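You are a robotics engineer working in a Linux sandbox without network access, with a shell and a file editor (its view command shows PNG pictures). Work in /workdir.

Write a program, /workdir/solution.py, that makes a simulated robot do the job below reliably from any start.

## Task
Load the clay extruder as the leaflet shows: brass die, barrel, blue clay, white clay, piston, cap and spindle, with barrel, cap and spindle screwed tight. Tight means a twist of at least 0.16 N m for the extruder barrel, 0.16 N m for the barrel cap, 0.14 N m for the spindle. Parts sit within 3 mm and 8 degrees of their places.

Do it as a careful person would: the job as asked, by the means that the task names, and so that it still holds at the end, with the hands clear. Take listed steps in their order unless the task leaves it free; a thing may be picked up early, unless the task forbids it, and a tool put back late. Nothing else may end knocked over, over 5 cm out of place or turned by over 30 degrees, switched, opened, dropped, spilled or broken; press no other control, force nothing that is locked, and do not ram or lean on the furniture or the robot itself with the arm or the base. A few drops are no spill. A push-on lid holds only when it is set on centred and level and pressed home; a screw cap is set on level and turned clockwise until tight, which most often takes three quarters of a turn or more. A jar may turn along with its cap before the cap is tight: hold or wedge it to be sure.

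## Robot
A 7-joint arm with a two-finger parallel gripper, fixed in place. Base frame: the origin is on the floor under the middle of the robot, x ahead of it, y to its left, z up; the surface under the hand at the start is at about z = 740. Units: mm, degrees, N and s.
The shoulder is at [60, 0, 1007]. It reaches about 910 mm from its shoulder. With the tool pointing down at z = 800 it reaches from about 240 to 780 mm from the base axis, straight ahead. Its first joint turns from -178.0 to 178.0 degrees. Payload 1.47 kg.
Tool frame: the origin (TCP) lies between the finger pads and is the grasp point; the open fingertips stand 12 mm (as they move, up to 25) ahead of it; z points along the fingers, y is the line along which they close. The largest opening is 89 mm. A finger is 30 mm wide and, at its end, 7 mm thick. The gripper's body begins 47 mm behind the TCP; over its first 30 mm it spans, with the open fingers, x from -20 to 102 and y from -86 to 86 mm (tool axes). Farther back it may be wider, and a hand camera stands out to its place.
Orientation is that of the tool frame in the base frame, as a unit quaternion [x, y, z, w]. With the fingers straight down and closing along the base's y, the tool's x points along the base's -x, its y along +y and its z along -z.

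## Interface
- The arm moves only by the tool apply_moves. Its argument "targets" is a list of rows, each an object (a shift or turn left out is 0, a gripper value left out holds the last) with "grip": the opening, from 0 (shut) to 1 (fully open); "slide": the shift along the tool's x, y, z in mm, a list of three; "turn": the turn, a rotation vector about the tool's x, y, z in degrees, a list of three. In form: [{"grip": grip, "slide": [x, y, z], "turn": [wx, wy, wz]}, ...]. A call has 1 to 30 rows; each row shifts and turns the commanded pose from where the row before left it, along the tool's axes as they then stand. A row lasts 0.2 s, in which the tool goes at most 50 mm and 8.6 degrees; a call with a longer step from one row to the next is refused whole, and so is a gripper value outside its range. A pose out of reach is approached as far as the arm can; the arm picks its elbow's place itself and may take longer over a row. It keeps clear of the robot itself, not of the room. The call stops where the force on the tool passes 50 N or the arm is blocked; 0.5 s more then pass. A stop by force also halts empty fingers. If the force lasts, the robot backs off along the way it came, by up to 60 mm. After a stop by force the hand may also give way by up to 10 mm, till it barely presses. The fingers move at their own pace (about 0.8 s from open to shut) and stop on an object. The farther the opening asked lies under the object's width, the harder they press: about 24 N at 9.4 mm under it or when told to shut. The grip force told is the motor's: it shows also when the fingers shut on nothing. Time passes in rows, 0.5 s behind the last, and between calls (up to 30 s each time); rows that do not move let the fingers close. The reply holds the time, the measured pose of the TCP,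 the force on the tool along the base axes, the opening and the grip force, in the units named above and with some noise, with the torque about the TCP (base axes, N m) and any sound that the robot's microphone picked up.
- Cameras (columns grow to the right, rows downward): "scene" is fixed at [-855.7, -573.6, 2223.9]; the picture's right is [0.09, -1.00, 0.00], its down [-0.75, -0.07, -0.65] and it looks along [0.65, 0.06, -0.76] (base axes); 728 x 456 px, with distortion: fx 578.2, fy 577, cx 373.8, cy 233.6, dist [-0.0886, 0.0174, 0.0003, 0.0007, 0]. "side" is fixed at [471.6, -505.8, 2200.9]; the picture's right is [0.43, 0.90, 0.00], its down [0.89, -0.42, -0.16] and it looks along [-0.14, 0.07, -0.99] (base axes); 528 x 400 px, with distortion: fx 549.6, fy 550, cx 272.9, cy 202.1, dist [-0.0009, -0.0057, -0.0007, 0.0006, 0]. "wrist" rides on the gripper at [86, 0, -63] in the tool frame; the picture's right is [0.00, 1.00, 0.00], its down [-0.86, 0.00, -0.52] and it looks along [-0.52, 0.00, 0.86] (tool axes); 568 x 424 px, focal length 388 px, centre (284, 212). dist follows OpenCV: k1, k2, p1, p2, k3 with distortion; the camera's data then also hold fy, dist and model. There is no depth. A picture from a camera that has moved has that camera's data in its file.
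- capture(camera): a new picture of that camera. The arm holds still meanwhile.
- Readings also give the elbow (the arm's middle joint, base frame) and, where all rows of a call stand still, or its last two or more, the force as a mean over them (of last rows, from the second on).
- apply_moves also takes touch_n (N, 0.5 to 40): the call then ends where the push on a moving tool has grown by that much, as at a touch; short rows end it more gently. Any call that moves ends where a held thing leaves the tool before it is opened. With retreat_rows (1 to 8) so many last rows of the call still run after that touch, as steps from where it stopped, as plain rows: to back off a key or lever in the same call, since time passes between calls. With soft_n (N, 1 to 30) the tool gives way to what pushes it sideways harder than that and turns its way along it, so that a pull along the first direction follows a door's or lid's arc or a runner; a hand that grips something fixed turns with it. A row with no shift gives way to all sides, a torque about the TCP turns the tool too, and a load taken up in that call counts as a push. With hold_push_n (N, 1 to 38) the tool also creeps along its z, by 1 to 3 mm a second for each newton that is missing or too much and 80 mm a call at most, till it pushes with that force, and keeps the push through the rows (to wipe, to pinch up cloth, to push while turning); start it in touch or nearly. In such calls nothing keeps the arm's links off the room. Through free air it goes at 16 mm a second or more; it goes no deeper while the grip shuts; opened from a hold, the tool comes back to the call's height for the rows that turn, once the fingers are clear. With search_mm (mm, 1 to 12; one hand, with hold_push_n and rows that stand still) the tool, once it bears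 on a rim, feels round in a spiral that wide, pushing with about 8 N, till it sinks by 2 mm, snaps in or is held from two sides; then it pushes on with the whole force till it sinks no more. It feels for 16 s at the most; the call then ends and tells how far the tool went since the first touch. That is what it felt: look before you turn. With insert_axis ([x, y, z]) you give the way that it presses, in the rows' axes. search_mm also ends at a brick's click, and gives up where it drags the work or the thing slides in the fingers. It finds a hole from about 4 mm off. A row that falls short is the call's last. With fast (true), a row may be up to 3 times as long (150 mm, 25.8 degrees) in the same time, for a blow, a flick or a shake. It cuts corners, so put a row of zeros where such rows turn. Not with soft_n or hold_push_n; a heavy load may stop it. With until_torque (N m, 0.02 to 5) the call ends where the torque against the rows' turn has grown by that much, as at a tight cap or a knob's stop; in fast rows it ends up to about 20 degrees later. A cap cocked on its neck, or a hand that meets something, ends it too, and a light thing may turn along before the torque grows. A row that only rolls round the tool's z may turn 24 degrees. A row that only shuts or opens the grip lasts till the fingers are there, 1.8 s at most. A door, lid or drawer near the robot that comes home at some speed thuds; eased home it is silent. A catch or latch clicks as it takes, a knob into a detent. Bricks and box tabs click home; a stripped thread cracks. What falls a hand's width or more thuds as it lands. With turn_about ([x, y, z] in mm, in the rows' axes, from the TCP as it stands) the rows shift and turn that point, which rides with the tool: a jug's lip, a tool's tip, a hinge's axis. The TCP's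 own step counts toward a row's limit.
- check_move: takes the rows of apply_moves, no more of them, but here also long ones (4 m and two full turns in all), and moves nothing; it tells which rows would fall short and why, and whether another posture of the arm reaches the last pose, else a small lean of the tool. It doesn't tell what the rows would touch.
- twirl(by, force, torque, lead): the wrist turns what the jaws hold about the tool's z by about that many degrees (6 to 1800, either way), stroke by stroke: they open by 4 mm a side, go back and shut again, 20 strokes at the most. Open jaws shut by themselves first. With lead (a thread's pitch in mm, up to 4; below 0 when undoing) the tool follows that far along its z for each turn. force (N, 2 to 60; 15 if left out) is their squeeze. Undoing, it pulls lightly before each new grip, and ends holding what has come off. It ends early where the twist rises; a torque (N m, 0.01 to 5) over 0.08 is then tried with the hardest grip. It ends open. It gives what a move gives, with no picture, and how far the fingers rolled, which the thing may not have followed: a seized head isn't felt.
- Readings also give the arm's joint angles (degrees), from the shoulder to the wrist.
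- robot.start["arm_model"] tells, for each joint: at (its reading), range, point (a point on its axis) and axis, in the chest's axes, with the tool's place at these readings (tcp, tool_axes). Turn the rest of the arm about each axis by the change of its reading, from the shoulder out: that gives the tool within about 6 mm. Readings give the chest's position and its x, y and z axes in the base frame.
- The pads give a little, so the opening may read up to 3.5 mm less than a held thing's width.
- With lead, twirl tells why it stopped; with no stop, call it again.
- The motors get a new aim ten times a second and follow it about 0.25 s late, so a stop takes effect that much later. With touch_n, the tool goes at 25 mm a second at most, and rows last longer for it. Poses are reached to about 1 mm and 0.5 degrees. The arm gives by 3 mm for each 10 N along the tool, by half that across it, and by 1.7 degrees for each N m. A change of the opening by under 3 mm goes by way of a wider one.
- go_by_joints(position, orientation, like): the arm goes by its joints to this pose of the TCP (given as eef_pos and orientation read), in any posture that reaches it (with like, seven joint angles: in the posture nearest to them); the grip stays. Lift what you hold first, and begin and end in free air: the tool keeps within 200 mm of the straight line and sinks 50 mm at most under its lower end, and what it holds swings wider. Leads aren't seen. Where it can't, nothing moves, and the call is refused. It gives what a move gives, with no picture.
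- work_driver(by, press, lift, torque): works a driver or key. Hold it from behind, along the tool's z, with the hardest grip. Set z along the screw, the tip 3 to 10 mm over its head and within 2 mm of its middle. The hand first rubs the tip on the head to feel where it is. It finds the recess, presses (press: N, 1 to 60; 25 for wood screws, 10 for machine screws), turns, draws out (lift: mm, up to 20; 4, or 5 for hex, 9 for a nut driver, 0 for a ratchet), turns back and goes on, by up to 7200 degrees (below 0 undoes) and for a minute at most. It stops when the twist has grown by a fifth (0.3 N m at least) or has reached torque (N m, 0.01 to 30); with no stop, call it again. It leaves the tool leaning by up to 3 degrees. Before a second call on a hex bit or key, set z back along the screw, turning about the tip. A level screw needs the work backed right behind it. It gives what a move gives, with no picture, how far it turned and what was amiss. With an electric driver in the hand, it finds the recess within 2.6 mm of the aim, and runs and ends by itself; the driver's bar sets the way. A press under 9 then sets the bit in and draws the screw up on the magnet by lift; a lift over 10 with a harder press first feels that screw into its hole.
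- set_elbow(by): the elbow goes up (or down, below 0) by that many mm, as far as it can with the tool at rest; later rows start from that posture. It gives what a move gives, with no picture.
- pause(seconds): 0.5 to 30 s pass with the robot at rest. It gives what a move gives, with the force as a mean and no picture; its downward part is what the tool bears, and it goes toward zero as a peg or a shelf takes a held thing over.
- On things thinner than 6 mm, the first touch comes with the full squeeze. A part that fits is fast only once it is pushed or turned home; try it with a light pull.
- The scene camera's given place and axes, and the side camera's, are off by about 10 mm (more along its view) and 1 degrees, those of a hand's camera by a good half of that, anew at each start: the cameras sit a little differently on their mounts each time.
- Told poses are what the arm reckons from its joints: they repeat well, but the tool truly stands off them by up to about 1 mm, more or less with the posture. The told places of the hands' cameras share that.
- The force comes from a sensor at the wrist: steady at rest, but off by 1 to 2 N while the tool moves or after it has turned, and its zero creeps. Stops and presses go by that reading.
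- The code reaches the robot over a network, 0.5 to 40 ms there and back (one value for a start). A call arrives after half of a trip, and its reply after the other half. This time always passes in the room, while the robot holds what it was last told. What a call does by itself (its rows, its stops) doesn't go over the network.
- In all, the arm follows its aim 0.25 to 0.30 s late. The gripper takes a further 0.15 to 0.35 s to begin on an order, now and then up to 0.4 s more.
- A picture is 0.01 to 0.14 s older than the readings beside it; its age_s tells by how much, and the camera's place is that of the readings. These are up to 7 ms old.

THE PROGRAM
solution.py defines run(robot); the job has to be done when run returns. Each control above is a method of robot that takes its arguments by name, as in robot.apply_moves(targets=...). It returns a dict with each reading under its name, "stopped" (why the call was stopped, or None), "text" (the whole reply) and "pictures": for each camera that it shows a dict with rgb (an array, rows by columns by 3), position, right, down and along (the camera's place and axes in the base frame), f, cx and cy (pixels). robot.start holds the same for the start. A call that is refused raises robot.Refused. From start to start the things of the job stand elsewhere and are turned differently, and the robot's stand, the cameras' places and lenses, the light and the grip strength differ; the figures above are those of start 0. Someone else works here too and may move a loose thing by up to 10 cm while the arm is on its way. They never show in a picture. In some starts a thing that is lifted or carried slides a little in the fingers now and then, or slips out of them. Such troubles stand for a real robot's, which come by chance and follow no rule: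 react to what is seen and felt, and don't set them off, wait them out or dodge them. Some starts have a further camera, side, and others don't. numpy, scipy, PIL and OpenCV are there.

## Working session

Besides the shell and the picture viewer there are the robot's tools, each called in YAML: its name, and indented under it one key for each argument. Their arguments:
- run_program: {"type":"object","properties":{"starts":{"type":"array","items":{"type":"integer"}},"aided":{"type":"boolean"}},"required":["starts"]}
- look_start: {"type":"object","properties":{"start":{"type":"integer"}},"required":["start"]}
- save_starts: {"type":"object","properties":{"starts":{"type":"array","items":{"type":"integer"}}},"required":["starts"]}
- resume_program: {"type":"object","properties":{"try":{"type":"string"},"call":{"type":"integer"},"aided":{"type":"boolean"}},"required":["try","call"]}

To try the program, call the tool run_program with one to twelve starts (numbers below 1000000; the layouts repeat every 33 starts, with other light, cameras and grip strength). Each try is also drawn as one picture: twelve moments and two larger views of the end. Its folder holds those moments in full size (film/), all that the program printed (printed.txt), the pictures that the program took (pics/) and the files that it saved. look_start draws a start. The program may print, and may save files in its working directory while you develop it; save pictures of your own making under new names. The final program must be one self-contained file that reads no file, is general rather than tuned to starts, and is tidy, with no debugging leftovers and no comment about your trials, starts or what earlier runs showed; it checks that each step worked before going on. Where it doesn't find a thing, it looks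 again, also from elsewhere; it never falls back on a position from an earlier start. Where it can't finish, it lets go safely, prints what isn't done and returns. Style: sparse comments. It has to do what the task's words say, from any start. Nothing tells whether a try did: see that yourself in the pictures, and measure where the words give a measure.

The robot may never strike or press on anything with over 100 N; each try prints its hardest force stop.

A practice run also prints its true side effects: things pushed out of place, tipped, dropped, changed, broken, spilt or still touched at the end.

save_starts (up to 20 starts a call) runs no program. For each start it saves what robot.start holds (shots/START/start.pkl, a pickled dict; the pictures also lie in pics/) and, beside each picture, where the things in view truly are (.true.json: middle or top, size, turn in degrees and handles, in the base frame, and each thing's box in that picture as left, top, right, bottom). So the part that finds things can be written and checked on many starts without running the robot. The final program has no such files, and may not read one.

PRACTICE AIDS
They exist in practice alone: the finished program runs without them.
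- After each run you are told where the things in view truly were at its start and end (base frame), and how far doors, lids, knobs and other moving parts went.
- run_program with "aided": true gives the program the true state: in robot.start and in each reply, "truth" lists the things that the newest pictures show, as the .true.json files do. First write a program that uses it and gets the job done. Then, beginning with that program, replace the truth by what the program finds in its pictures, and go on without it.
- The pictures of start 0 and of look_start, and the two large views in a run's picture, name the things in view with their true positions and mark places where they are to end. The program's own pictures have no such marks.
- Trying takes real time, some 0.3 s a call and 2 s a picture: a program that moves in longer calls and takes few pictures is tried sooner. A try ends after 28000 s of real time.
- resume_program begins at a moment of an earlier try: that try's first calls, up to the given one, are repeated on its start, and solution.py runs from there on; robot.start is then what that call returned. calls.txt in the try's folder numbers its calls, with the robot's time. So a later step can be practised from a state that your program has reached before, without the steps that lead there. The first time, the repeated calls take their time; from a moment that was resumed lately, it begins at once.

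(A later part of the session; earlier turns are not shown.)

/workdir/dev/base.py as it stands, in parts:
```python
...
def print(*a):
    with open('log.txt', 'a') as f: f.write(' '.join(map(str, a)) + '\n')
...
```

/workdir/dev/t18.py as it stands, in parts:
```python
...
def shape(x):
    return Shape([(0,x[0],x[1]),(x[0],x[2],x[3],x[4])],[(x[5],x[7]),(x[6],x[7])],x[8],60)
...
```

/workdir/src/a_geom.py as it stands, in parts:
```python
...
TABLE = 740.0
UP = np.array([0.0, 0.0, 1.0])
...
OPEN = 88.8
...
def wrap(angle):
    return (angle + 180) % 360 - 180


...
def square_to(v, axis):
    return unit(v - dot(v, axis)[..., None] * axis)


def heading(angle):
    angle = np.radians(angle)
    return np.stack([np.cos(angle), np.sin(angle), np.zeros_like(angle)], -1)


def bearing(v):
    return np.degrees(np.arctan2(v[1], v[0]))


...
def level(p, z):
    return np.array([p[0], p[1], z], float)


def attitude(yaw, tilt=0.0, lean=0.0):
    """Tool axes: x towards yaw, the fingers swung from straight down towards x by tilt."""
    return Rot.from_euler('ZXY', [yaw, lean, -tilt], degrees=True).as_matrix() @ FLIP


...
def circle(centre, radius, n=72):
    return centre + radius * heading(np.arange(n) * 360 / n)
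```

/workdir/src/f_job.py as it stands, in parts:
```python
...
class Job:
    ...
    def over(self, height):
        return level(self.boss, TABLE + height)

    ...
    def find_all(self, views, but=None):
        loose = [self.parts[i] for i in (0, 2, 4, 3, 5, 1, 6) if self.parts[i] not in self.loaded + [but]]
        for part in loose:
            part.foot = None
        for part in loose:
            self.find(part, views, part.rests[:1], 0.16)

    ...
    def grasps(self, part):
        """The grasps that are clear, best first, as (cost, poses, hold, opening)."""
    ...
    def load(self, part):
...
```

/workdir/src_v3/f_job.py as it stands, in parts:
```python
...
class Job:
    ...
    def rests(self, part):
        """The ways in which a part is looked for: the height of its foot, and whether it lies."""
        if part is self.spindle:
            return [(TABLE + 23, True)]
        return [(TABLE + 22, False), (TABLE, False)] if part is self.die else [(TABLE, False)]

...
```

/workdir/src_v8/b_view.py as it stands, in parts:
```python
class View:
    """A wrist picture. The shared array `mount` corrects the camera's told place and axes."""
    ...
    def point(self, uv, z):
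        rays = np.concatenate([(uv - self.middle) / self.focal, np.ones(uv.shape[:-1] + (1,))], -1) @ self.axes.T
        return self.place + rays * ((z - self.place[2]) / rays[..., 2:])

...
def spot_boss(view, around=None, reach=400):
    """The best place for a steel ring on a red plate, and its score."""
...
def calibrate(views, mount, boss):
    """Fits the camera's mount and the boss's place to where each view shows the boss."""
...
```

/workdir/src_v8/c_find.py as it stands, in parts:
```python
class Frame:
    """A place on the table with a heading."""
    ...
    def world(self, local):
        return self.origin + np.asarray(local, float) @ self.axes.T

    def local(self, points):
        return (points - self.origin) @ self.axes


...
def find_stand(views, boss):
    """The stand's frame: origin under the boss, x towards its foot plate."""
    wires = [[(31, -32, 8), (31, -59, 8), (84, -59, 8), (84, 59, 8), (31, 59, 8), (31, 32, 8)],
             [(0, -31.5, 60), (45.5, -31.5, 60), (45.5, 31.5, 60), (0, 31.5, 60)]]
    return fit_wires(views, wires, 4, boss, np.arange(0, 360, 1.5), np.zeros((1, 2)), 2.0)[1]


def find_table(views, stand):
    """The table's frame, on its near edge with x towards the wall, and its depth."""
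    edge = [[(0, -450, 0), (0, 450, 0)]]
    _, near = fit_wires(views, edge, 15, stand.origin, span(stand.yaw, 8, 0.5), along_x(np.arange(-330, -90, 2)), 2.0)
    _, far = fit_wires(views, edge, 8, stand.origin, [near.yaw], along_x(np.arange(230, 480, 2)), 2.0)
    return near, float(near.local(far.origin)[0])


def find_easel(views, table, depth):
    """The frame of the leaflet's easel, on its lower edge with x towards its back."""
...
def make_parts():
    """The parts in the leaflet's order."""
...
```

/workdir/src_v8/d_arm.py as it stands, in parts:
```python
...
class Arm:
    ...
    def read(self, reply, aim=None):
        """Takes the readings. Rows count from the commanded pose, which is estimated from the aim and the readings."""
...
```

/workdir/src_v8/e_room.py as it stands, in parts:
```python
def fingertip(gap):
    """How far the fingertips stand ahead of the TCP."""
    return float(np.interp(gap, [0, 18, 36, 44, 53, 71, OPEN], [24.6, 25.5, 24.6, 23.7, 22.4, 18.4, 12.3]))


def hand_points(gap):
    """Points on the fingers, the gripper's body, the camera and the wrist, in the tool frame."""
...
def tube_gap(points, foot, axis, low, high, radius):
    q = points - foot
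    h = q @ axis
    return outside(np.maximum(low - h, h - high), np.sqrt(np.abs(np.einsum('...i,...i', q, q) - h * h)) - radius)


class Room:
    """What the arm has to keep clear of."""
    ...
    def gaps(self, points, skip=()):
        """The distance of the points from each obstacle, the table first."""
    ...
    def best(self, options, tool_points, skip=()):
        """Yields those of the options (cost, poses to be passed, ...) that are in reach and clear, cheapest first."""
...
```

```bash
cd /workdir
python3 - <<'E'
import glob,os,json
d='runs/043_start20036'
calls=[l.split() for l in open(d+'/calls.txt')]
caps=[c for c in calls if c[-1]=='capture']
pics=sorted(glob.glob(d+'/pics/*_wrist.png'))[1:]
print(len(caps),len(pics))
m={c[0]:os.path.basename(p)[:3] for c,p in zip(caps,pics)}
for c in calls:
    if 165<=int(c[0])<=200 if c[0].isdigit() else False:
        print(' '.join(c), m.get(c[0],''), json.load(open(f"{d}/pics/{m[c[0]]}_wrist.json"))['position'] if c[0] in m else '')
E
head -5 runs/043_start20036/calls.txt; sed -n 75,125p src/c_find.py; sed -n 1,45p dev/t36.py
```

```text
102 102
165 312.5 s apply_moves  
166 315.6 s apply_moves  
167 316.7 s apply_moves  
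168 318.2 s apply_moves  
169 320.1 s apply_moves  
170 321.5 s apply_moves  
171 321.5 s capture 198 [478.5, 413.9, 1080.0]
172 324.2 s apply_moves  
173 326.1 s apply_moves  
174 326.1 s capture 201 [515.8, 312.8, 899.2]
175 329.8 s apply_moves  
176 331.8 s apply_moves  
177 331.8 s capture 205 [515.5, 312.9, 828.8]
178 333.1 s apply_moves  
179 334.7 s apply_moves  
180 336.0 s apply_moves  
181 336.9 s set_elbow  
182 336.9 s capture 210 [539.8, 474.2, 1033.5]
183 338.8 s apply_moves  
184 340.8 s apply_moves  
185 341.6 s apply_moves  
186 342.5 s apply_moves  
187 344.7 s apply_moves  
188 408.4 s twirl  
189 431.1 s twirl  
190 432.4 s apply_moves  
191 433.7 s apply_moves  
192 434.5 s set_elbow  
193 434.5 s capture 223 [542.6, 477.7, 1062.5]
194 437.8 s apply_moves  
195 439.5 s apply_moves  
196 439.5 s capture 226 [447.0, 645.6, 928.2]
197 443.3 s apply_moves  
198 444.2 s apply_moves  
199 446.2 s apply_moves  
200 446.2 s capture 230 [476.2, 650.7, 1129.7]
1 0.8 s apply_moves
2 2.7 s apply_moves
3 4.8 s apply_moves
4 6.7 s apply_moves
5 6.8 s capture
class Part:
    """A part to be loaded. Heights on it run along its axis from its foot, the end that goes in first."""
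    name: str
    shape: Shape
    width: float       # between the fingers
    hold: float        # the fingers reach down to this height on it
    waist: float       # the height by which it is found and taken when it lies
    face: tuple        # height and radius of the disc that shows its colour
    tone: tuple        # that colour, relative to the table's
    spread: tuple
    mouth: float       # height over the table of the rim that it enters
    entry: float       # how far it goes in without turning
    seat: float        # height over the table of its foot when loaded
    rests: list        # slope of its axis and height of its foot when it is loose, the usual way first
    pitch: float = 0
    torque: float = 0
    flank: tuple = None  # colour and spread of its side, where they differ
    foot: np.ndarray = None
    axis: np.ndarray = None
    clarity: float = 1   # how well the pictures fitted that pose

    def point(self, height):
        return self.foot + height * self.axis

    def lies(self):
        return abs(self.axis[2]) < 0.7

    def slope(self):
        return np.degrees(np.arcsin(self.axis[2]))

    def likeness(self, tone, shaded=False, lying=False):
        wanted, spread = self.tone, np.multiply(self.spread, (2.5, 1.2, 1.2) if shaded else 1)
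        if lying and self.flank:
            wanted, spread = self.flank
        return 1 / (1 + (((tone - wanted) / spread) ** 2).sum(-1) / 5) ** 2


def make_parts():
    """The parts in the leaflet's order."""
    die = Shape([(0, 14, 9.3), (13.8, 24, 17.9)], bevel=0.6, taper=0.016)
    barrel = Shape([(0, 26, 25.2), (26, 104.4, 20.8)], [(103.5, 17.3)], 0.2)
    slug = Shape([(0, 27, 15.7)], bevel=0.6)
    piston = Shape([(0, 22, 16)], [(5.2, 16), (16.8, 16)], 0.65)
    cap = Shape([(0, 21.4, 26), (21.4, 29.4, 11.3)], [(23.6, 24.2), (29.4, 6.5), (0, 21)], 0.1)
    spindle = Shape([(0, 69.5, 4.7), (69.5, 88.1, 22.4, 3.15)], [(RING - 1.7, 5.1), (RING + 1.7, 5.1)], 0.35, 60)
    return [
        Part('brass die', die, 36, 15.7, 19, (23.6, 17.5), (-0.1, -0.55, 0.75), (0.5, 0.25, 0.3), 74, 14, 60,
             [(90, 22), (90, 0), (-90, 24), (35, 6.5), (0, 18), (90, 36), (-90, 60), (35, 42.5)]),
        Part('barrel', barrel, 41, 68, 62, (104, 17.3), (-0.7, 0.06, -0.12), (0.45, 0.12, 0.18), 74, 5, 60,
             [(90, 0), (-3, 26.5), (-90, 104.4), (24, 23), (32, 21.4)], 3, 0.25,
             ((0.22, 0.08, -0.2), (0.35, 0.06, 0.08))),
# offline: inverted-die fallback grasp (041_12) and follow_up on the drop pictures
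exec(open('/workdir/dev/h.py').read())
import re
TN={'barrel':'extruder barrel','blue clay':'blue clay slug','white clay':'white clay slug','cap':'barrel cap'}
def log(*a): pass
def setp(part,t):
    tl=np.radians(t['tilt']); part.axis=np.sin(tl)*heading(t['yaw']+(90 if part.name=='spindle' else -90))+np.cos(tl)*UP
    part.foot=np.array(t['centre'],float)-part.axis*part.shape.length/2
def mkjob(d,boss):
    j=Job.__new__(Job); j.parts=make_parts(); j.die,j.barrel,*_,j.cap,j.spindle=j.parts; j.loaded=[];j.failed=[];j.hold=None;j.boss=boss
    l=[l for l in open(d+'/log.txt') if l.startswith('room')][0]; n=[float(x) for x in re.findall(r'-?\d+\.?\d*',l)]
    stand=Frame(boss,n[0]); table=Frame(boss-n[2]*heading(n[1]),n[1]); j.room=Room(stand,table,n[5],j.parts)
    j.room.easel=Frame(table.world([n[6],n[7],0]),n[9]); j.room.rack=Frame(np.array(n[12:15]),n[15]); return j
if sys.argv[1]=='g':
    d='/workdir/runs/041_start12'; P,boss=runviews(os.path.basename(d)); j=mkjob(d,boss); T={}
    for n in sorted(P): T.update({t['name']:t for t in P[n]['truth']})
    for p in j.parts: setp(p,T[TN.get(p.name,p.name)])
    for g in islice(j.grasps(j.die),4): print(round(g[0],1),angles(g[1][0][1]).round(),g[2].tilt,g[3])
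else:
  for d in sys.argv[1:]:
    P,boss=runviews(os.path.basename(d)); L=open(d+'/log.txt').read().split('\n')
    for i,l in enumerate(L):
        if not l.startswith('SLIP'): continue
        name=l[5:l.index(' at ')]; at=np.array([float(x) for x in re.findall(r'-?\d+\.?\d*',l)[:3]])
        ns=[]
        for m in L[i:]:
            if m.startswith('find'): break
            ns+=[int(x) for x in re.findall(r'picture (\d+)',m)]
        ns=ns[-3:]
        if len(ns)<3: continue
        before,after={},{}
        for n in sorted(P):
            if n<=ns[-1]+14: after.update({t['name']:t for t in P[n]['truth']} if n<=ns[-1]+3 else {})
            if n<ns[0]: before.update({t['name']:t for t in P[n]['truth']})
        j=mkjob(d,boss); k=[p.name for p in j.parts].index(name); j.loaded=j.parts[:k]
        for p in j.parts: setp(p,(after if p.name==name else before)[TN.get(p.name,p.name)])
        old=[p.foot for p in j.parts]; t0=time.time()
        j.follow_up(j.parts[k],[P[n]['view'] for n in ns],level(at,760))
        out=[]
        for p,o in zip(j.parts,old):
            if p in j.loaded or p.name==name: continue
            c=p.point(p.shape.length/2); a=np.array(after[TN.get(p.name,p.name)]['centre']); b=np.array(before[TN.get(p.name,p.name)]['centre'])
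            e,mv=np.linalg.norm(c-a),np.linalg.norm(a-b)
            out.append((p.name[:5]+(' moved %.0f'%mv if mv>3 else '')+(' ERR %.0f'%e if e>3 else '')) if e>3 or mv>3 else '+' if p.foot is not o else '.')
        print(d[-8:],name,out,'%.0fs'%(time.time()-t0))
```

```bash
cd /workdir; python3 - <<'E'
import glob,os,json
d='runs/043_start20036'
calls=[l.split() for l in open(d+'/calls.txt')]
caps=[c for c in calls if c[-1]=='capture']
pics=sorted(glob.glob(d+'/pics/*_wrist.png'))[1:]
m={c[0]:os.path.basename(p)[:3] for c,p in zip(caps,pics)}
for c in calls:
    if 200<=int(c[0])<=245 if c[0].isdigit() else False:
        print(' '.join(c), m.get(c[0],''), json.load(open(f"{d}/pics/{m[c[0]]}_wrist.json"))['position'] if c[0] in m else '')
E
grep -l "not in the fingers\|left the tool" runs/0[34]*/log.txt | head -30; ls runs | grep -E "start(5|38|104|137|6011)$"
```

```text
200 446.2 s capture 230 [476.2, 650.7, 1129.7]
201 449.0 s apply_moves  
202 449.8 s set_elbow  
203 449.8 s capture 233 [563.6, 673.1, 1139.4]
204 452.0 s apply_moves  
205 453.2 s set_elbow  
206 453.2 s capture 236 [568.6, 580.3, 1129.2]
207 460.8 s apply_moves  
208 463.4 s apply_moves  
209 464.3 s set_elbow  
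210 464.3 s capture 241 [488.4, 654.3, 972.7]
211 466.3 s apply_moves  
212 467.6 s apply_moves  
213 467.6 s capture 244 [519.3, 702.5, 965.2]
214 469.4 s apply_moves  
215 471.1 s apply_moves  
216 472.2 s set_elbow  
217 472.2 s capture 248 [487.5, 654.7, 973.1]
218 480.1 s apply_moves  
219 481.9 s apply_moves  
220 482.8 s set_elbow  
221 484.5 s apply_moves  
222 485.5 s set_elbow  
223 485.5 s capture 255 [538.2, 629.6, 924.0]
224 489.4 s apply_moves  
225 491.2 s apply_moves  
226 491.2 s capture 258 [552.9, 646.2, 858.5]
227 494.6 s apply_moves  
228 496.7 s apply_moves  
229 497.8 s apply_moves  
230 499.2 s apply_moves  
231 500.7 s apply_moves  
232 501.5 s set_elbow  
233 501.6 s capture 265 [503.6, 573.5, 1139.4]
234 503.5 s apply_moves  
235 503.5 s capture 267 [504.0, 573.3, 1140.0]
236 505.1 s apply_moves  
237 505.1 s capture 269 [503.1, 574.4, 1140.4]
238 515.7 s apply_moves  
239 517.6 s apply_moves  
240 518.7 s set_elbow  
241 520.8 s apply_moves  
242 521.8 s set_elbow  
243 521.8 s capture 276 [408.6, 455.9, 953.9]
244 524.0 s apply_moves  
245 525.9 s apply_moves  
runs/030_start103/log.txt
runs/030_start106/log.txt
runs/031_start117/log.txt
runs/032_start2/log.txt
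runs/032_start5/log.txt
runs/033_start2/log.txt
runs/034_start14/log.txt
runs/034_start21/log.txt
runs/034_start5/log.txt
runs/034_start9/log.txt
runs/035_start127/log.txt
runs/040_start107/log.txt
runs/040_start14/log.txt
runs/040_start21/log.txt
runs/040_start6011/log.txt
runs/041_start12/log.txt
runs/041_start19/log.txt
runs/041_start2/log.txt
runs/041_start22/log.txt
runs/041_start27/log.txt
runs/041_start3/log.txt
runs/041_start30/log.txt
runs/041_start7/log.txt
runs/042_start11/log.txt
runs/042_start12/log.txt
runs/042_start16/log.txt
runs/042_start25/log.txt
runs/042_start3/log.txt
runs/042_start6/log.txt
011_start5
015_start5
023_start5
029_start38
030_start104
032_start5
033_start5
034_start5
036_start6011
037_start6011
038_start6011
039_start6011
040_start6011
```

```bash
cd /workdir; nproc; free -g | head -2; cat dev/h.py; sed -n 125,145p src/c_find.py; cat dev/mk.sh; cat dev/dbg.py
```

```text
2
               total        used        free      shared  buff/cache   available
Mem:               3           0           3           0           0           3
import glob,pickle,sys,os,time
for f in sorted(glob.glob('/workdir/src/[a-f]_*.py')): exec(compile(open(f).read(),f,'exec'))
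np.set_printoptions(suppress=True,precision=2,linewidth=200)
def survey(d):
    saved,boss=pickle.load(open(d+'/survey.pkl','rb')); mount=np.zeros(6)
    V=[View(r['pictures']['wrist'],mount) for t,r in saved]
    if not os.path.exists(d+'/cal.npy'):
        b,n=calibrate(V,mount,boss); np.save(d+'/cal.npy',np.append(mount,b))
    x=np.load(d+'/cal.npy'); mount[:]=x[:6]
    for v in V: v.update()
    T={t['name']:t for _,r in saved for t in r['truth']}
    return V,x[6:],T
def dirs(pat='015'): return sorted(glob.glob('/workdir/runs/%s_start*'%pat),key=lambda d:int(d.split('start')[1]))
def wrist(f,mount,gap=OPEN): return View(pickle.load(open(f,"rb"))["pictures"]["wrist"],mount,gap)
M0=np.array([7.5,4.8,-3.3,0.1,0.27,0.0])
sys.path.insert(0,'/workdir/dev'); import pk
def runviews(d):
    P=pk.load(d); mount=P[max(P)]['mount'].copy()
    for r in P.values(): r['view']=View(r['pic'],mount,np.inf if r['hold'] else r['gap'])
    return P,P[max(P)]['boss']
def log(*a): print(*a)
def dbg_part(*a): pass
dbg_room=dbg_hold=dbg_reply=dbg_part
             ((0.22, 0.08, -0.2), (0.35, 0.06, 0.08))),
        Part('blue clay', slug, 31, 10, 14, (26.4, 15.1), (-0.3, 0.12, -0.66), (0.45, 0.15, 0.18), 165, 81, 84,
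             [(90, 0), (0, 15.7)]),
        Part('white clay', slug, 31, 10, 14, (26.4, 15.1), (0.28, 0.05, -0.15), (0.22, 0.1, 0.1), 165, 54, 111,
             [(90, 0), (0, 15.7)]),
        Part('piston', piston, 32, 10, 11, (21.4, 15.4), (0, -0.53, 0.75), (0.4, 0.22, 0.25), 165, 27, 138,
             [(90, 0), (0, 16)]),
        Part('cap', cap, 52, 4, 13, (21.4, 26), (-0.75, 0.07, -0.3), (0.4, 0.12, 0.2), 165, 5, 151,
             [(90, 0), (-90, 29.4), (0, 26)], 3, 0.25),
        Part('spindle', spindle, 51, 68, 78, (78, 22.8), (-0.5, 0.8, 0.3), (0.5, 0.28, 0.22), 181, 4, 161,
             [(0, 23), (15, 4.6), (-90, 88.1)], 4, 0.22),
    ]


def colour_map(part, views, grid, bare, z, *look):
    """How well discs at height z have the part's colour in the better of the views."""
    layers = [np.full(grid.xy.shape[:2], -1.0)]
    for view in views:
        table, seen = grid.lay(view, TABLE)
        if (seen & bare).sum() * grid.pitch ** 2 > 3000:
            table[~(seen & bare)] = np.median(table[seen & bare], 0)
#!/bin/bash
cd /workdir
if [ "$1" = final ]; then cat src/[a-z]_*.py | grep -v '#D$' > solution.py; else cat src/[a-z]_*.py dev/dbg.py > solution.py; fi
python3 -m py_compile solution.py && wc -l solution.py

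import pickle, time
np.set_printoptions(suppress=True, precision=1, linewidth=250)
DBG = {'truth': {}, 'n': 0, 'pics': [], 'calls': 0}
TNAME = {'barrel': 'extruder barrel', 'blue clay': 'blue clay slug', 'white clay': 'white clay slug', 'cap': 'barrel cap'}
LEN = {'brass die': 24, 'barrel': 105, 'blue clay': 27, 'white clay': 27, 'piston': 22, 'cap': 30, 'spindle': 88}
def log(*a):
    with open('log.txt', 'a') as f: f.write(' '.join(map(str, a)).replace('array', '').replace('np.float64', '') + '\n')
def dbg_reply(arm, rep):
    DBG['calls'] += 1
    extra = [k for k in rep if 'short' in k or 'reach' in k or 'sound' in k or 'heard' in k or 'went' in k]
    log('   . #%d t%.0f' % (DBG['calls'] - 1, rep['clock']), arm.p, angles(arm.R), 'F', np.array(rep['ft_force']), 'gap', arm.gap, 'j', np.round(rep['joint angles']).astype(int), ('STOP ' + rep['stopped'][:110]) if rep['stopped'] else '', {k: rep[k] for k in extra} or '', 'OUTOFREACH' if 'out of reach' in rep['text'] else '')
    for t in rep.get('truth', []): DBG['truth'][t['name']] = t
def dbg_picture(arm, rep):
    DBG['calls'] += 1
    for t in rep.get('truth', []): DBG['truth'][t['name']] = t
    DBG['n'] += 1
    log('   . #%d picture %d' % (DBG['calls'] - 1, DBG['n']))
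    pic = dict(rep['pictures']['wrist']); pic['rgb'] = cv2.imencode('.png', pic['rgb'])[1]
    with open('pics.pkl', 'ab') as f: pickle.dump(dict(n=DBG['n'], pic=pic, truth=rep.get('truth'), p=arm.p, R=arm.R, gap=arm.gap, mount=DBG['job'].mount.copy(), boss=DBG['job'].boss, hold=DBG['job'].hold and (DBG['job'].hold.part.name, DBG['job'].hold.tilt, DBG['job'].hold.height, DBG['job'].hold.point)), f)
def dbg_truth(part):
    return DBG['truth'].get(TNAME.get(part.name, part.name))
def dbg_part(part):
    t = dbg_truth(part)
    if t: log('  TRUE', part.name, t['centre'], 'tilt', t['tilt'], 'yaw', t['yaw'], 'err', part.point(LEN[part.name] / 2) - t['centre'], '%.1f' % wrap(bearing(part.axis) + 90 - t['yaw']) if abs(part.axis[2]) < .5 else '')
def dbg_hold(job):
    if not DBG['truth']: return
    rep = job.robot.capture(camera='wrist'); DBG['calls'] += 1
    for t in rep.get('truth', []): DBG['truth'][t['name']] = t
    h = job.hold; t = dbg_truth(h.part); c = job.arm.p + job.arm.R @ (h.foot + h.axis * LEN[h.part.name] / 2)
    log('  HOLD', h.part.name, t['centre'], 'tilt', t['tilt'], 'mine %.1f' % np.degrees(np.arccos(np.clip((job.arm.R @ h.axis)[2], -1, 1))), 'err(tool)', job.arm.R.T @ (c - t['centre']), 'off axis', (np.array(t['centre']) - job.boss)[:2])
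def dbg_room(job):
    r = job.room; L = DBG['truth'].get('leaflet')
    log('room', r.stand.yaw, r.table.yaw, r.table.local(job.boss), r.depth, 'easel', r.easel and (r.table.local(r.easel.origin), r.easel.yaw), (r.easel.world([96.5, 0, 0]) - L['centre'])[:2] if L and r.easel else '', 'rack', r.rack and (r.rack.origin, r.rack.yaw), DBG['truth'].get('die rack', {}).get('centre'))
_init = Job.__init__
def _new(self, robot):
    DBG['job'] = self; _init(self, robot)
Job.__init__ = _new
```

```bash
cd /workdir; cat > dev/t38.py <<'E'
# room of a final-build run, rebuilt from its saved pictures
exec(open('/workdir/dev/h.py').read())
import json
from PIL import Image
def views_of(d,mount):
    V=[]
    for f in sorted(glob.glob(d+'/pics/*_wrist.png'))[1:]:
        p=json.load(open(f[:-4]+'.json')); p['rgb']=np.array(Image.open(f).convert('RGB')); V.append((f,p))
    return V
d='/workdir/runs/043_start20036'; mount=np.zeros(6); P=views_of(d,mount)
for i,(f,p) in enumerate(P[:24]): print(i,f[-13:],p['position'],p['along'])
V=[View(p,mount,OPEN) for f,p in P[:23]]
for k in range(4):
    boss,s=spot_boss(V[k]); print(k,boss,s)
    if s>0.6: break
V=V[k:]
boss,n=calibrate(V[:5],mount,boss); stand=find_stand(V[:5],boss); table,depth=find_table(V[5:16],stand); easel=find_easel(V[5:16],table,depth)
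j=Job.__new__(Job); j.parts=make_parts(); j.die,j.barrel,*_,j.cap,j.spindle=j.parts; j.loaded=[];j.failed=[];j.hold=None;j.boss=boss
j.room=Room(stand,table,depth,j.parts); j.room.easel=easel; j.find_all(V[:16])
boss,n=calibrate(V[:5]+V[16:21],mount,boss)
S=dict(mount=mount.tolist(),boss=boss.tolist(),stand=(stand.origin.tolist(),float(stand.yaw)),table=(table.origin.tolist(),float(table.yaw)),depth=depth,easel=(easel.origin.tolist(),float(easel.yaw)),rack=(j.room.rack.origin.tolist(),float(j.room.rack.yaw)),dies=np.array(j.room.other_dies).tolist())
print(S,n); json.dump(S,open('/workdir/dev/room20036.json','w'))
E
time python3 dev/t38.py
```

```text
0 006_wrist.png [411.3, 411.2, 1230.6] [-0.0038, 0.0002, -1.0]
1 011_wrist.png [426.3, 292.5, 1142.0] [0.0381, 0.3602, -0.9321]
2 017_wrist.png [499.0, 460.7, 1163.0] [-0.0024, -0.0044, -1.0]
3 024_wrist.png [523.4, 436.0, 1163.0] [-0.0013, -0.0043, -1.0]
4 030_wrist.png [354.7, 363.6, 1141.6] [0.3599, 0.0297, -0.9326]
5 036_wrist.png [152.9, 559.4, 1210.9] [-0.0009, 0.0045, -1.0]
6 038_wrist.png [320.3, 505.8, 1210.3] [-0.0032, -0.0029, -1.0]
7 041_wrist.png [464.6, 400.4, 1210.4] [-0.0043, 0.0002, -1.0]
8 043_wrist.png [568.4, 254.7, 1210.5] [0.001, -0.0016, -1.0]
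9 045_wrist.png [621.4, 86.0, 1210.3] [0.0004, 0.0012, -1.0]
10 047_wrist.png [714.3, 80.3, 1230.5] [0.2691, 0.0282, -0.9627]
11 050_wrist.png [674.1, 239.5, 1230.1] [0.2535, 0.1004, -0.9621]
12 052_wrist.png [583.3, 400.0, 1230.2] [0.2171, 0.1648, -0.9621]
13 054_wrist.png [467.5, 517.8, 1229.6] [0.1679, 0.2151, -0.9621]
14 057_wrist.png [304.8, 611.3, 1229.8] [0.1016, 0.2535, -0.962]
15 059_wrist.png [145.6, 652.5, 1229.1] [0.041, 0.2721, -0.9614]
16 067_wrist.png [362.9, 424.8, 938.2] [0.6829, -0.0598, -0.728]
17 070_wrist.png [478.5, 414.4, 984.2] [0.0011, -0.0042, -1.0]
18 075_wrist.png [560.3, 496.4, 938.1] [-0.4804, -0.4842, -0.7313]
19 081_wrist.png [479.0, 413.6, 983.4] [-0.0026, 0.001, -1.0]
20 086_wrist.png [487.7, 298.1, 937.9] [-0.0549, 0.6814, -0.7299]
21 097_wrist.png [165.9, 657.1, 935.9] [0.4632, -0.2276, -0.8565]
22 101_wrist.png [166.4, 658.6, 865.3] [0.4631, -0.228, -0.8565]
23 107_wrist.png [540.4, 474.1, 956.5] [-0.3691, -0.3645, -0.8549]
0 [477.19 414.28 814.  ] 0.9594459533691406
find brass die [(0.44, 0, array([242.8, 620.3, 774. ])), (0.0, 0, array([442.5, 520.6, 774. ])), (0.0, 0, array([904.2, 454.5, 774. ])), (0.0, 0, array([341.1, 560. , 774. ]))]
find blue clay [(0.46, 0, array([614.3, 217.9, 753.5])), (0.1, 0, array([417. , 445.1, 753.5])), (0.1, 0, array([438.6, 293.3, 753.5])), (0.04, 0, array([ 799.2, -127.6,  753.5]))]
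find piston [(0.42, 0, array([441.4, 526.7, 751. ])), (0.02, 0, array([1009.7,  143. ,  751. ])), (0.01, 0, array([991.9, 122. , 751. ])), (0.01, 0, array([1100.5,  216.2,  751. ]))]
find white clay [(0.47, 0, array([417. , 445.1, 753.5])), (0.1, 0, array([953.3, 271.9, 753.5])), (0.09, 0, array([967.5, 324.8, 753.5])), (0.09, 0, array([314.1, 889.7, 753.5]))]
find cap [(0.4, 0, array([430.7, 299.6, 754.7])), (0.1, 0, array([301.3, 402.6, 754.7])), (0.05, 0, array([133.8, 935.9, 754.7])), (0.04, 0, array([1125.2,  194.1,  754.7]))]
find barrel [(0.32, 0, array([291.6, 399.7, 792.2])), (0.05, 0, array([896.8, 473.7, 792.2])), (0.04, 0, array([400.7, 916.8, 792.2])), (0.0, 0, array([881.8, 508. , 792.2]))]
find spindle [(0.23, 90, array([518.7, 660.6, 763. ])), (0.14, 90, array([482.4, 437.4, 763. ])), (0.13, 90, array([501.2, 418.5, 763. ])), (0.09, 90, array([286.5, 939.6, 763. ]))]
{'mount': [-2.4360050770808863, 3.9274251687291843, -4.485823970545341, 0.4888889876196544, 0.2976034340843983, 0.04301783779284989], 'boss': [478.033248669151, 413.54908886988653, 814.0], 'stand': ([478.0124782347716, 413.59525576220113, 740.0], 45.0), 'table': ([338.0053355598352, 273.58811308726473, 740.0], 45.0), 'depth': 560.0, 'easel': ([682.7363356523877, 322.56698153090815, 740.0], 28.0), 'rack': ([265.11158181036365, 608.9133770599472, 740.0], 153.0), 'dies': [[331.93707112449124, 574.8640895794812, 740.0], [287.3867449150728, 597.5636145664585, 740.0], [198.28609249623605, 642.9626645404131, 740.0]]} 10
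real	0m22.854s
user	0m22.075s
sys	0m0.741s
```

```bash
cd /workdir; cat > dev/t39.py <<'E'
# Monte Carlo: parts resting against the stand / easel / rack; share that has no grasp
exec(open('/workdir/dev/h.py').read())
import json
def log(*a): pass
def mk(k):
    S=json.load(open('/workdir/dev/room20036.json'))
    j=Job.__new__(Job); j.parts=make_parts(); j.die,j.barrel,*_,j.cap,j.spindle=j.parts; j.loaded=j.parts[:k];j.failed=[];j.hold=None;j.boss=np.array(S['boss'])
    j.room=Room(Frame(*S['stand']),Frame(*S['table']),S['depth'],j.parts); j.room.easel=Frame(*S['easel']); j.room.rack=Frame(*S['rack']); j.room.other_dies=list(np.array(S['dies']))
    for p in j.loaded: p.foot,p.axis=j.over(p.seat),UP
    return j,j.parts[k]
def pts(part):
    a=square_to(np.array([.3,.5,.1]),part.axis); b=np.cross(part.axis,a); c=circle(0,1,16)[:,:2]@[a,b]
    return np.vstack([part.foot+h*part.axis+(r+lobe)*c for lo,hi,r,lobe in part.shape.tubes for h in np.linspace(lo,hi,6)])
def rolled(j,part,rest,rng,target):
    # moves in from a random side until it touches something
    slope,z=rest; yaw=rng.uniform(0,360); part.axis=np.cos(np.radians(slope))*heading(yaw)+np.sin(np.radians(slope))*UP
    d=heading(rng.uniform(0,360)); aim=target+np.cross(d,UP)*rng.uniform(-60,60)
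    back=rng.choice([0,0,5,15])
    for s in np.arange(200,-100,-1.):
        part.foot=level(aim+s*d-part.axis*part.shape.length/2,TABLE+z)
        if j.room.gaps(pts(part),[part])[1:].min()<0:
            if s==200: return False
            part.foot=part.foot+(1+back)*d; return True
    return False
if __name__=='__main__':
  N=int(sys.argv[2])
  for k in map(int,sys.argv[1].split(',')):
    j,part=mk(k)
    for rest in part.rests[:3]:
        if k==0 and rest[1]==22: rest=part.rests[3]
        rng=np.random.default_rng(1); bad=[]; n=0; t0=time.time()
        while n<N:
            if not rolled(j,part,rest,rng,j.room.stand.world([25,0,0])): continue
            n+=1
            if next(j.grasps(part),None) is None: bad.append((j.room.stand.local(part.point(part.waist))[:2].round().astype(int).tolist(),int(wrap(bearing(part.axis)-j.room.stand.yaw))))
        print(part.name,rest,'%d/%d no grasp'%(len(bad),n),bad[:8],'%.0fs'%(time.time()-t0),flush=True)
E
export OMP_NUM_THREADS=1 OPENBLAS_NUM_THREADS=1; (python3 dev/t39.py 6,2,0 24 > /tmp/a.txt &  python3 dev/t39.py 1,5,4 24 > /tmp/b.txt; wait); cat /tmp/a.txt /tmp/b.txt
```

```text
spindle (0, 23) 4/24 no grasp [([-19, 48], 64), ([-25, -38], -97), ([14, -58], -145), ([-19, -48], -74)] 24s
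spindle (15, 4.6) 7/24 no grasp [([-62, 9], 102), ([-20, 47], 64), ([-20, -48], -74), ([-11, 60], 19), ([-48, 3], 91), ([-45, 1], -92), ([-49, 36], 78)] 24s
spindle (-90, 88.1) 11/24 no grasp [([-34, 16], 64), ([-21, -41], 179), ([-22, 38], -22), ([-48, 9], -109), ([-24, -39], -97), ([-37, -1], -174), ([-30, -22], -74), ([-37, 13], 19)] 9s
blue clay (90, 0) 9/24 no grasp [([-16, -17], 64), ([-29, 0], -144), ([-16, -34], 179), ([-30, 16], -109), ([-16, 25], -74), ([-16, -7], 91), ([-14, 36], -92), ([-29, -11], 78)] 23s
blue clay (0, 15.7) 12/24 no grasp [([-26, -37], 102), ([-20, -9], 64), ([-34, 3], -144), ([-14, -31], 179), ([-11, 39], -22), ([-34, 14], -109), ([-16, 45], -174), ([-19, 14], -74)] 6s
brass die (35, 6.5) 12/24 no grasp [([-31, -30], 102), ([-19, -2], 64), ([-33, -3], -144), ([-21, -33], 179), ([-13, 36], -22), ([-33, 10], -109), ([-18, 26], -97), ([-18, 5], -74)] 5s
brass die (90, 0) 5/24 no grasp [([-18, -13], 64), ([-31, 1], -144), ([-18, 30], -97), ([-18, 18], -74), ([-18, -9], 91)] 14s
brass die (-90, 24) 8/24 no grasp [([-18, -13], 64), ([-31, 1], -144), ([-32, 15], -109), ([-18, 30], -97), ([-18, 18], -74), ([-18, -9], 91), ([-16, 35], -92), ([-31, -10], 78)] 6s
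barrel (90, 0) 0/24 no grasp [] 10s
barrel (-3, 26.5) 1/24 no grasp [([-28, 22], 64)] 11s
barrel (-90, 104.4) 0/24 no grasp [] 4s
cap (90, 0) 1/24 no grasp [([-26, 2], 64)] 23s
cap (-90, 29.4) 0/24 no grasp [] 7s
cap (0, 26) 12/24 no grasp [([-49, -27], 102), ([-40, 24], 64), ([-22, -45], 179), ([-27, 38], -22), ([17, -71], 138), ([-60, 6], -109), ([-36, -37], -74), ([19, -63], 43)] 6s
piston (90, 0) 9/24 no grasp [([-16, -16], 64), ([-29, 0], -144), ([-16, -34], 179), ([-30, 16], -109), ([-16, 24], -74), ([-17, -7], 91), ([-15, 35], -92), ([-29, -11], 78)] 24s
piston (0, 16) 11/24 no grasp [([-27, -37], 102), ([-19, -10], 64), ([-32, 2], -144), ([-12, -28], 179), ([-9, 39], -22), ([-33, 15], -109), ([-18, 17], -74), ([-17, -7], 91)] 6s
```

```bash
cd /workdir; cat > dev/t40.py <<'E'
src=open('/workdir/dev/t39.py').read(); exec(src[:src.index("if __name__")])
def pushes(j,part,far=55):
    room,body,middle=j.room,pts(part),part.point(part.waist)
    hand=hand_points(0); tip=np.array([0,0,fingertip(0)]); options=[]
    for way in range(0,360,20):
        d=heading(way)
        path=room.gaps(body+np.array([4,10,20,35,far])[:,None,None]*d,[part])[1:].min((0,2))
        if path.min()<-1.5 or path[-1]<5: continue
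        for turn in (90,-90,0,180,45,-45,135,-135):
            for tilt in (0,25,-25,45,60):
                R=attitude(way+turn,tilt)
                p=level(middle-R@tip,TABLE+4-(hand@R[2]).min())
                backs=np.arange(10,90,2.)
                Q=p+hand[:40]@R.T-backs[:,None,None]*d
                g=np.min([tube_gap(Q,part.foot,part.axis,lo,hi,r+lobe) for lo,hi,r,lobe in part.shape.tubes],0).min(1)
                p=p-backs[np.argmax(g>4)]*d
                poses=[(p-b*R[:,2],R) for b in (70,45,25,10,0)]+[(p+s*d,R) for s in (15,30,45,far)]
                options.append((abs(tilt)/30+abs(abs(turn)-90)/60-min(path[-1],30)/15,poses,way,turn,tilt))
    return room.best(options,hand,[part])
def pinches(j,part,far=60):
    room,body=j.room,pts(part); middle=part.point(part.waist); groups={}
    ways=[]
    for way in range(0,360,20):
        d=heading(way); path=room.gaps(body+np.array([4,10,20,35,far])[:,None,None]*d,[part])[1:].min((0,2))
        if path.min()>-1.5 and path[-1]>5: ways.append((path[-1],way))
    if not ways: return iter(())
    d=heading(max(ways)[1])
    for yaw in range(0,360,10):
        side=heading(yaw+90); ext=body@side; w=ext.max()-ext.min()
        if w>70: continue
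        for tilt in (0,20,-20,-35,35,50,60):
          for off in (0,6):
            R=attitude(yaw,tilt); gap=int(np.ceil((w+8)/4)*4); hand=hand_points(gap)
            c=middle+side*((ext.max()+ext.min())/2-middle@side)
            p=level(c-R@[0,0,fingertip(gap)],TABLE+3-(hand@R[2]).min())
            p=p-heading(yaw)*np.sign(tilt+.1)*off
            groups.setdefault(gap,[]).append((abs(tilt)/30+off/5,[(p-b*R[:,2],R) for b in (70,45,25,10,0)]+[(p+s*d,R) for s in (20,40,far)],yaw,tilt,off))
    return merge(*[room.best(o,hand_points(g),[part]) for g,o in groups.items()],key=lambda o:o[0])
if __name__=='__main__':
  N=int(sys.argv[2])
  for k in map(int,sys.argv[1].split(',')):
    j,part=mk(k)
    for rest in part.rests[:3]:
        if k==0 and rest[1]==22: rest=part.rests[3]
        rng=np.random.default_rng(1); bad=[]; n=0; t0=time.time(); A=B=0
        while n<N:
            if not rolled(j,part,rest,rng,j.room.stand.world([25,0,0])): continue
            n+=1
            if next(j.grasps(part),None) is None:
                a=next(pushes(j,part),None); b=next(pinches(j,part),None); A+=a is not None; B+=b is not None
                bad.append((j.room.stand.local(part.point(part.waist))[:2].round().astype(int).tolist(),a and a[2:],b and b[2:]))
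        print(part.name,rest,'%d/%d no grasp; push %d pinch %d'%(len(bad),n,A,B),'%.0fs'%(time.time()-t0),'\n    ',bad[:12],flush=True)
E
export OMP_NUM_THREADS=1 OPENBLAS_NUM_THREADS=1; (python3 dev/t40.py 6,2 24 > /tmp/a.txt &  python3 dev/t40.py 0,5 24 > /tmp/b.txt; wait); cat /tmp/a.txt /tmp/b.txt
```

```text
spindle (0, 23) 4/24 no grasp; push 4 pinch 4 27s 
     [([-19, 48], (260, 90, 60), (310, 50, 6)), ([-25, -38], (200, -90, 60), (280, -35, 0)), ([14, -58], (260, 45, -25), (280, -35, 0)), ([-19, -48], (200, -90, 60), (310, -35, 0))]
spindle (15, 4.6) 7/24 no grasp; push 7 pinch 6 36s 
     [([-62, 9], (140, 135, -25), (170, -35, 0)), ([-20, 47], (260, 90, 60), (320, 60, 0)), ([-20, -48], (200, 90, -25), (300, -35, 0)), ([-11, 60], (80, 90, -25), None), ([-48, 3], (140, 135, -25), (160, -35, 6)), ([-45, 1], (320, -135, -25), (110, 60, 6)), ([-49, 36], (260, -90, -25), (150, -35, 0))]
spindle (-90, 88.1) 11/24 no grasp; push 11 pinch 11 38s 
     [([-34, 16], (280, 90, 60), (190, -35, 0)), ([-21, -41], (200, -90, 60), (280, -35, 0)), ([-22, 38], (260, 90, 60), (170, -35, 0)), ([-48, 9], (280, 90, 60), (180, -35, 0)), ([-24, -39], (180, -90, 60), (280, -35, 0)), ([-37, -1], (160, -90, 60), (260, -35, 6)), ([-30, -22], (180, -90, 60), (260, -35, 0)), ([-37, 13], (280, 90, 60), (190, -35, 0)), ([-32, -19], (180, -90, 60), (260, -35, 0)), ([-26, 35], (260, 90, 60), (180, -35, 0)), ([-50, 0], (280, 90, 60), (260, -35, 0))]
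blue clay (90, 0) 9/24 no grasp; push 7 pinch 9 40s 
     [([-16, -17], None, (70, 60, 6)), ([-29, 0], (160, -90, 60), (10, 60, 6)), ([-16, -34], (180, -90, 60), (90, 60, 0)), ([-30, 16], (280, 90, 60), (190, -35, 6)), ([-16, 25], (280, 90, 60), (10, 60, 0)), ([-16, -7], None, (70, 60, 6)), ([-14, 36], (260, 90, 60), (0, 60, 0)), ([-29, -11], (160, -90, 60), (80, 60, 0)), ([-25, -23], (180, -90, 60), (80, 60, 0))]
blue clay (0, 15.7) 12/24 no grasp; push 10 pinch 11 22s 
     [([-26, -37], (180, -90, 60), (280, -35, 0)), ([-20, -9], (160, -90, 60), (70, 60, 6)), ([-34, 3], (280, 90, 60), (10, 60, 0)), ([-14, -31], (180, -90, 60), (90, 60, 0)), ([-11, 39], (260, 90, 60), (170, -35, 0)), ([-34, 14], (280, 90, 60), (190, -35, 0)), ([-16, 45], (260, 90, 60), (160, -35, 0)), ([-19, 14], None, (20, 60, 6)), ([-17, -7], None, None), ([-16, 35], (260, 90, 60), (170, -35, 0)), ([-31, -10], (160, -90, 60), (260, -35, 6)), ([-30, -29], (180, -90, 60), (270, -35, 0))]
brass die (35, 6.5) 12/24 no grasp; push 9 pinch 12 21s 
     [([-31, -30], (180, -90, 45), (80, 50, 0)), ([-19, -2], None, (60, 50, 6)), ([-33, -3], (160, -90, 45), (70, 50, 0)), ([-21, -33], (180, -90, 45), (80, 50, 0)), ([-13, 36], (260, 90, 60), (0, 50, 0)), ([-33, 10], (280, 90, 45), (20, 50, 0)), ([-18, 26], (280, 90, 60), (10, 50, 0)), ([-18, 5], None, (30, 50, 6)), ([-18, -3], None, (60, 50, 6)), ([-18, 30], (280, 90, 60), (10, 50, 0)), ([-32, -4], (160, -90, 45), (70, 50, 0)), ([12, 61], (240, 90, 25), (330, 35, 0))]
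brass die (90, 0) 5/24 no grasp; push 5 pinch 5 23s 
     [([-18, -13], (160, -90, 60), (70, 50, 6)), ([-31, 1], (300, 90, 45), (20, 50, 0)), ([-18, 30], (280, 90, 60), (10, 50, 0)), ([-18, 18], (300, 90, 45), (20, 50, 6)), ([-18, -9], (160, -90, 60), (60, 50, 6))]
brass die (-90, 24) 8/24 no grasp; push 8 pinch 8 24s 
     [([-18, -13], (160, -90, 60), (70, 50, 6)), ([-31, 1], (300, 90, 45), (20, 50, 0)), ([-32, 15], (280, 90, 45), (20, 50, 0)), ([-18, 30], (280, 90, 60), (10, 50, 0)), ([-18, 18], (300, 90, 45), (20, 50, 6)), ([-18, -9], (160, -90, 60), (60, 50, 6)), ([-16, 35], (260, 90, 45), (0, 50, 0)), ([-31, -10], (160, -90, 45), (70, 50, 0))]
cap (90, 0) 1/24 no grasp; push 1 pinch 1 27s 
     [([-26, 2], (160, -90, 60), (10, 60, 6))]
cap (-90, 29.4) 0/24 no grasp; push 0 pinch 0 8s 
     []
cap (0, 26) 12/24 no grasp; push 12 pinch 12 29s 
     [([-49, -27], (180, 90, -25), (270, -35, 0)), ([-40, 24], (260, 90, 60), (180, -35, 0)), ([-22, -45], (200, 90, -25), (280, -35, 0)), ([-27, 38], (260, 90, 60), (170, -35, 0)), ([17, -71], (20, -90, -25), (300, -35, 0)), ([-60, 6], (260, 90, 60), (180, -35, 0)), ([-36, -37], (200, 90, -25), (280, -35, 0)), ([19, -63], (220, -90, 45), (300, -35, 0)), ([-41, 30], (260, -90, -25), (180, -35, 0)), ([-42, -27], (180, 90, -25), (270, -35, 0)), ([-32, 36], (260, -90, -25), (170, -35, 0)), ([-61, 5], (280, -90, -25), (180, -35, 0))]
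```

```bash
cd /workdir; grep -n "class Shape" -A32 src/b_view.py; cp -r src src_v8_backup_$(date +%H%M) 2>/dev/null; diff -r src src_v8 && echo "src == src_v8"; rm -rf src_v8_backup_*; cat dev/ed.py
```

```text
130:class Shape:
131-    """Stacked cylinders (from, to, radius, depth of six lobes) with further circles (height, radius) on them.
132-
133-    The lowest cylinder may be threaded up to some height, or widen by a share `taper` per mm.
134-    """
135-
136-    def __init__(self, tubes, marks=(), bevel=0.0, thread=0, taper=0.0):
137-        self.tubes = [(*tube, 0)[:4] for tube in tubes]
138-        self.bevel, self.taper, self.length = bevel, taper, tubes[-1][1]
139-        self.rings = [(h, r - bevel, lobe) for low, high, r, lobe in self.tubes for h in (low + bevel, high - bevel)]
140-        self.rings += [(*mark, 0) for mark in marks]
141-        circles = [(h, *section(r, lobe, int(2.5 * r + 12 * lobe) + 4)) for h, r, lobe in self.rings]
142-        self.points = np.vstack([points + h * UP for h, points, _ in circles])
143-        self.tangents = np.vstack([tangents for _, _, tangents in circles])
144-        self.walls = [section(r, lobe, 240) for _, _, r, lobe in self.tubes]
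145-        self.thread = np.arange(1, thread, 0.7)[:, None] * UP
146-
147-    def smooth(self):
148-        shape = copy(self)
149-        shape.thread = self.thread[:0]
150-        return shape
151-
152-    def outline(self, foot, axis, eye, tips=None):
153-        """Points and tangents of the edges that can be seen from eye. A lobe points along tips, by default level."""
154-        tips = square_to(np.cross(axis, UP) + [1e-6, 0, 0] if tips is None else tips, axis)
155-        frame = np.array([tips, np.cross(axis, tips), axis])
156-        eye, lines = frame @ (eye - foot), []
157-        for (low, high, _, _), (points, tangents) in zip(self.tubes, self.walls):
158-            facing = np.cross(eye - points, tangents)[:, 2] > 0
159-            heights = np.arange(low + 1 + self.bevel, high - self.bevel, 2.0)[:, None] * UP
160-            lines += [heights + point for point in ((points + np.roll(points, 1, 0)) / 2)[facing != np.roll(facing, 1)]]
161-        points = np.vstack([self.points] + lines)
162-        tangents = np.vstack([self.tangents, np.tile(UP, (len(points) - len(self.points), 1))])
src == src_v8
def ed(f, *pairs):
    f='/workdir/src/'+f; s=open(f).read()
    for old,new in zip(pairs[::2],pairs[1::2]):
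        assert s.count(old)==1,(s.count(old),old)
        s=s.replace(old,new)
    open(f,'w').write(s)
```

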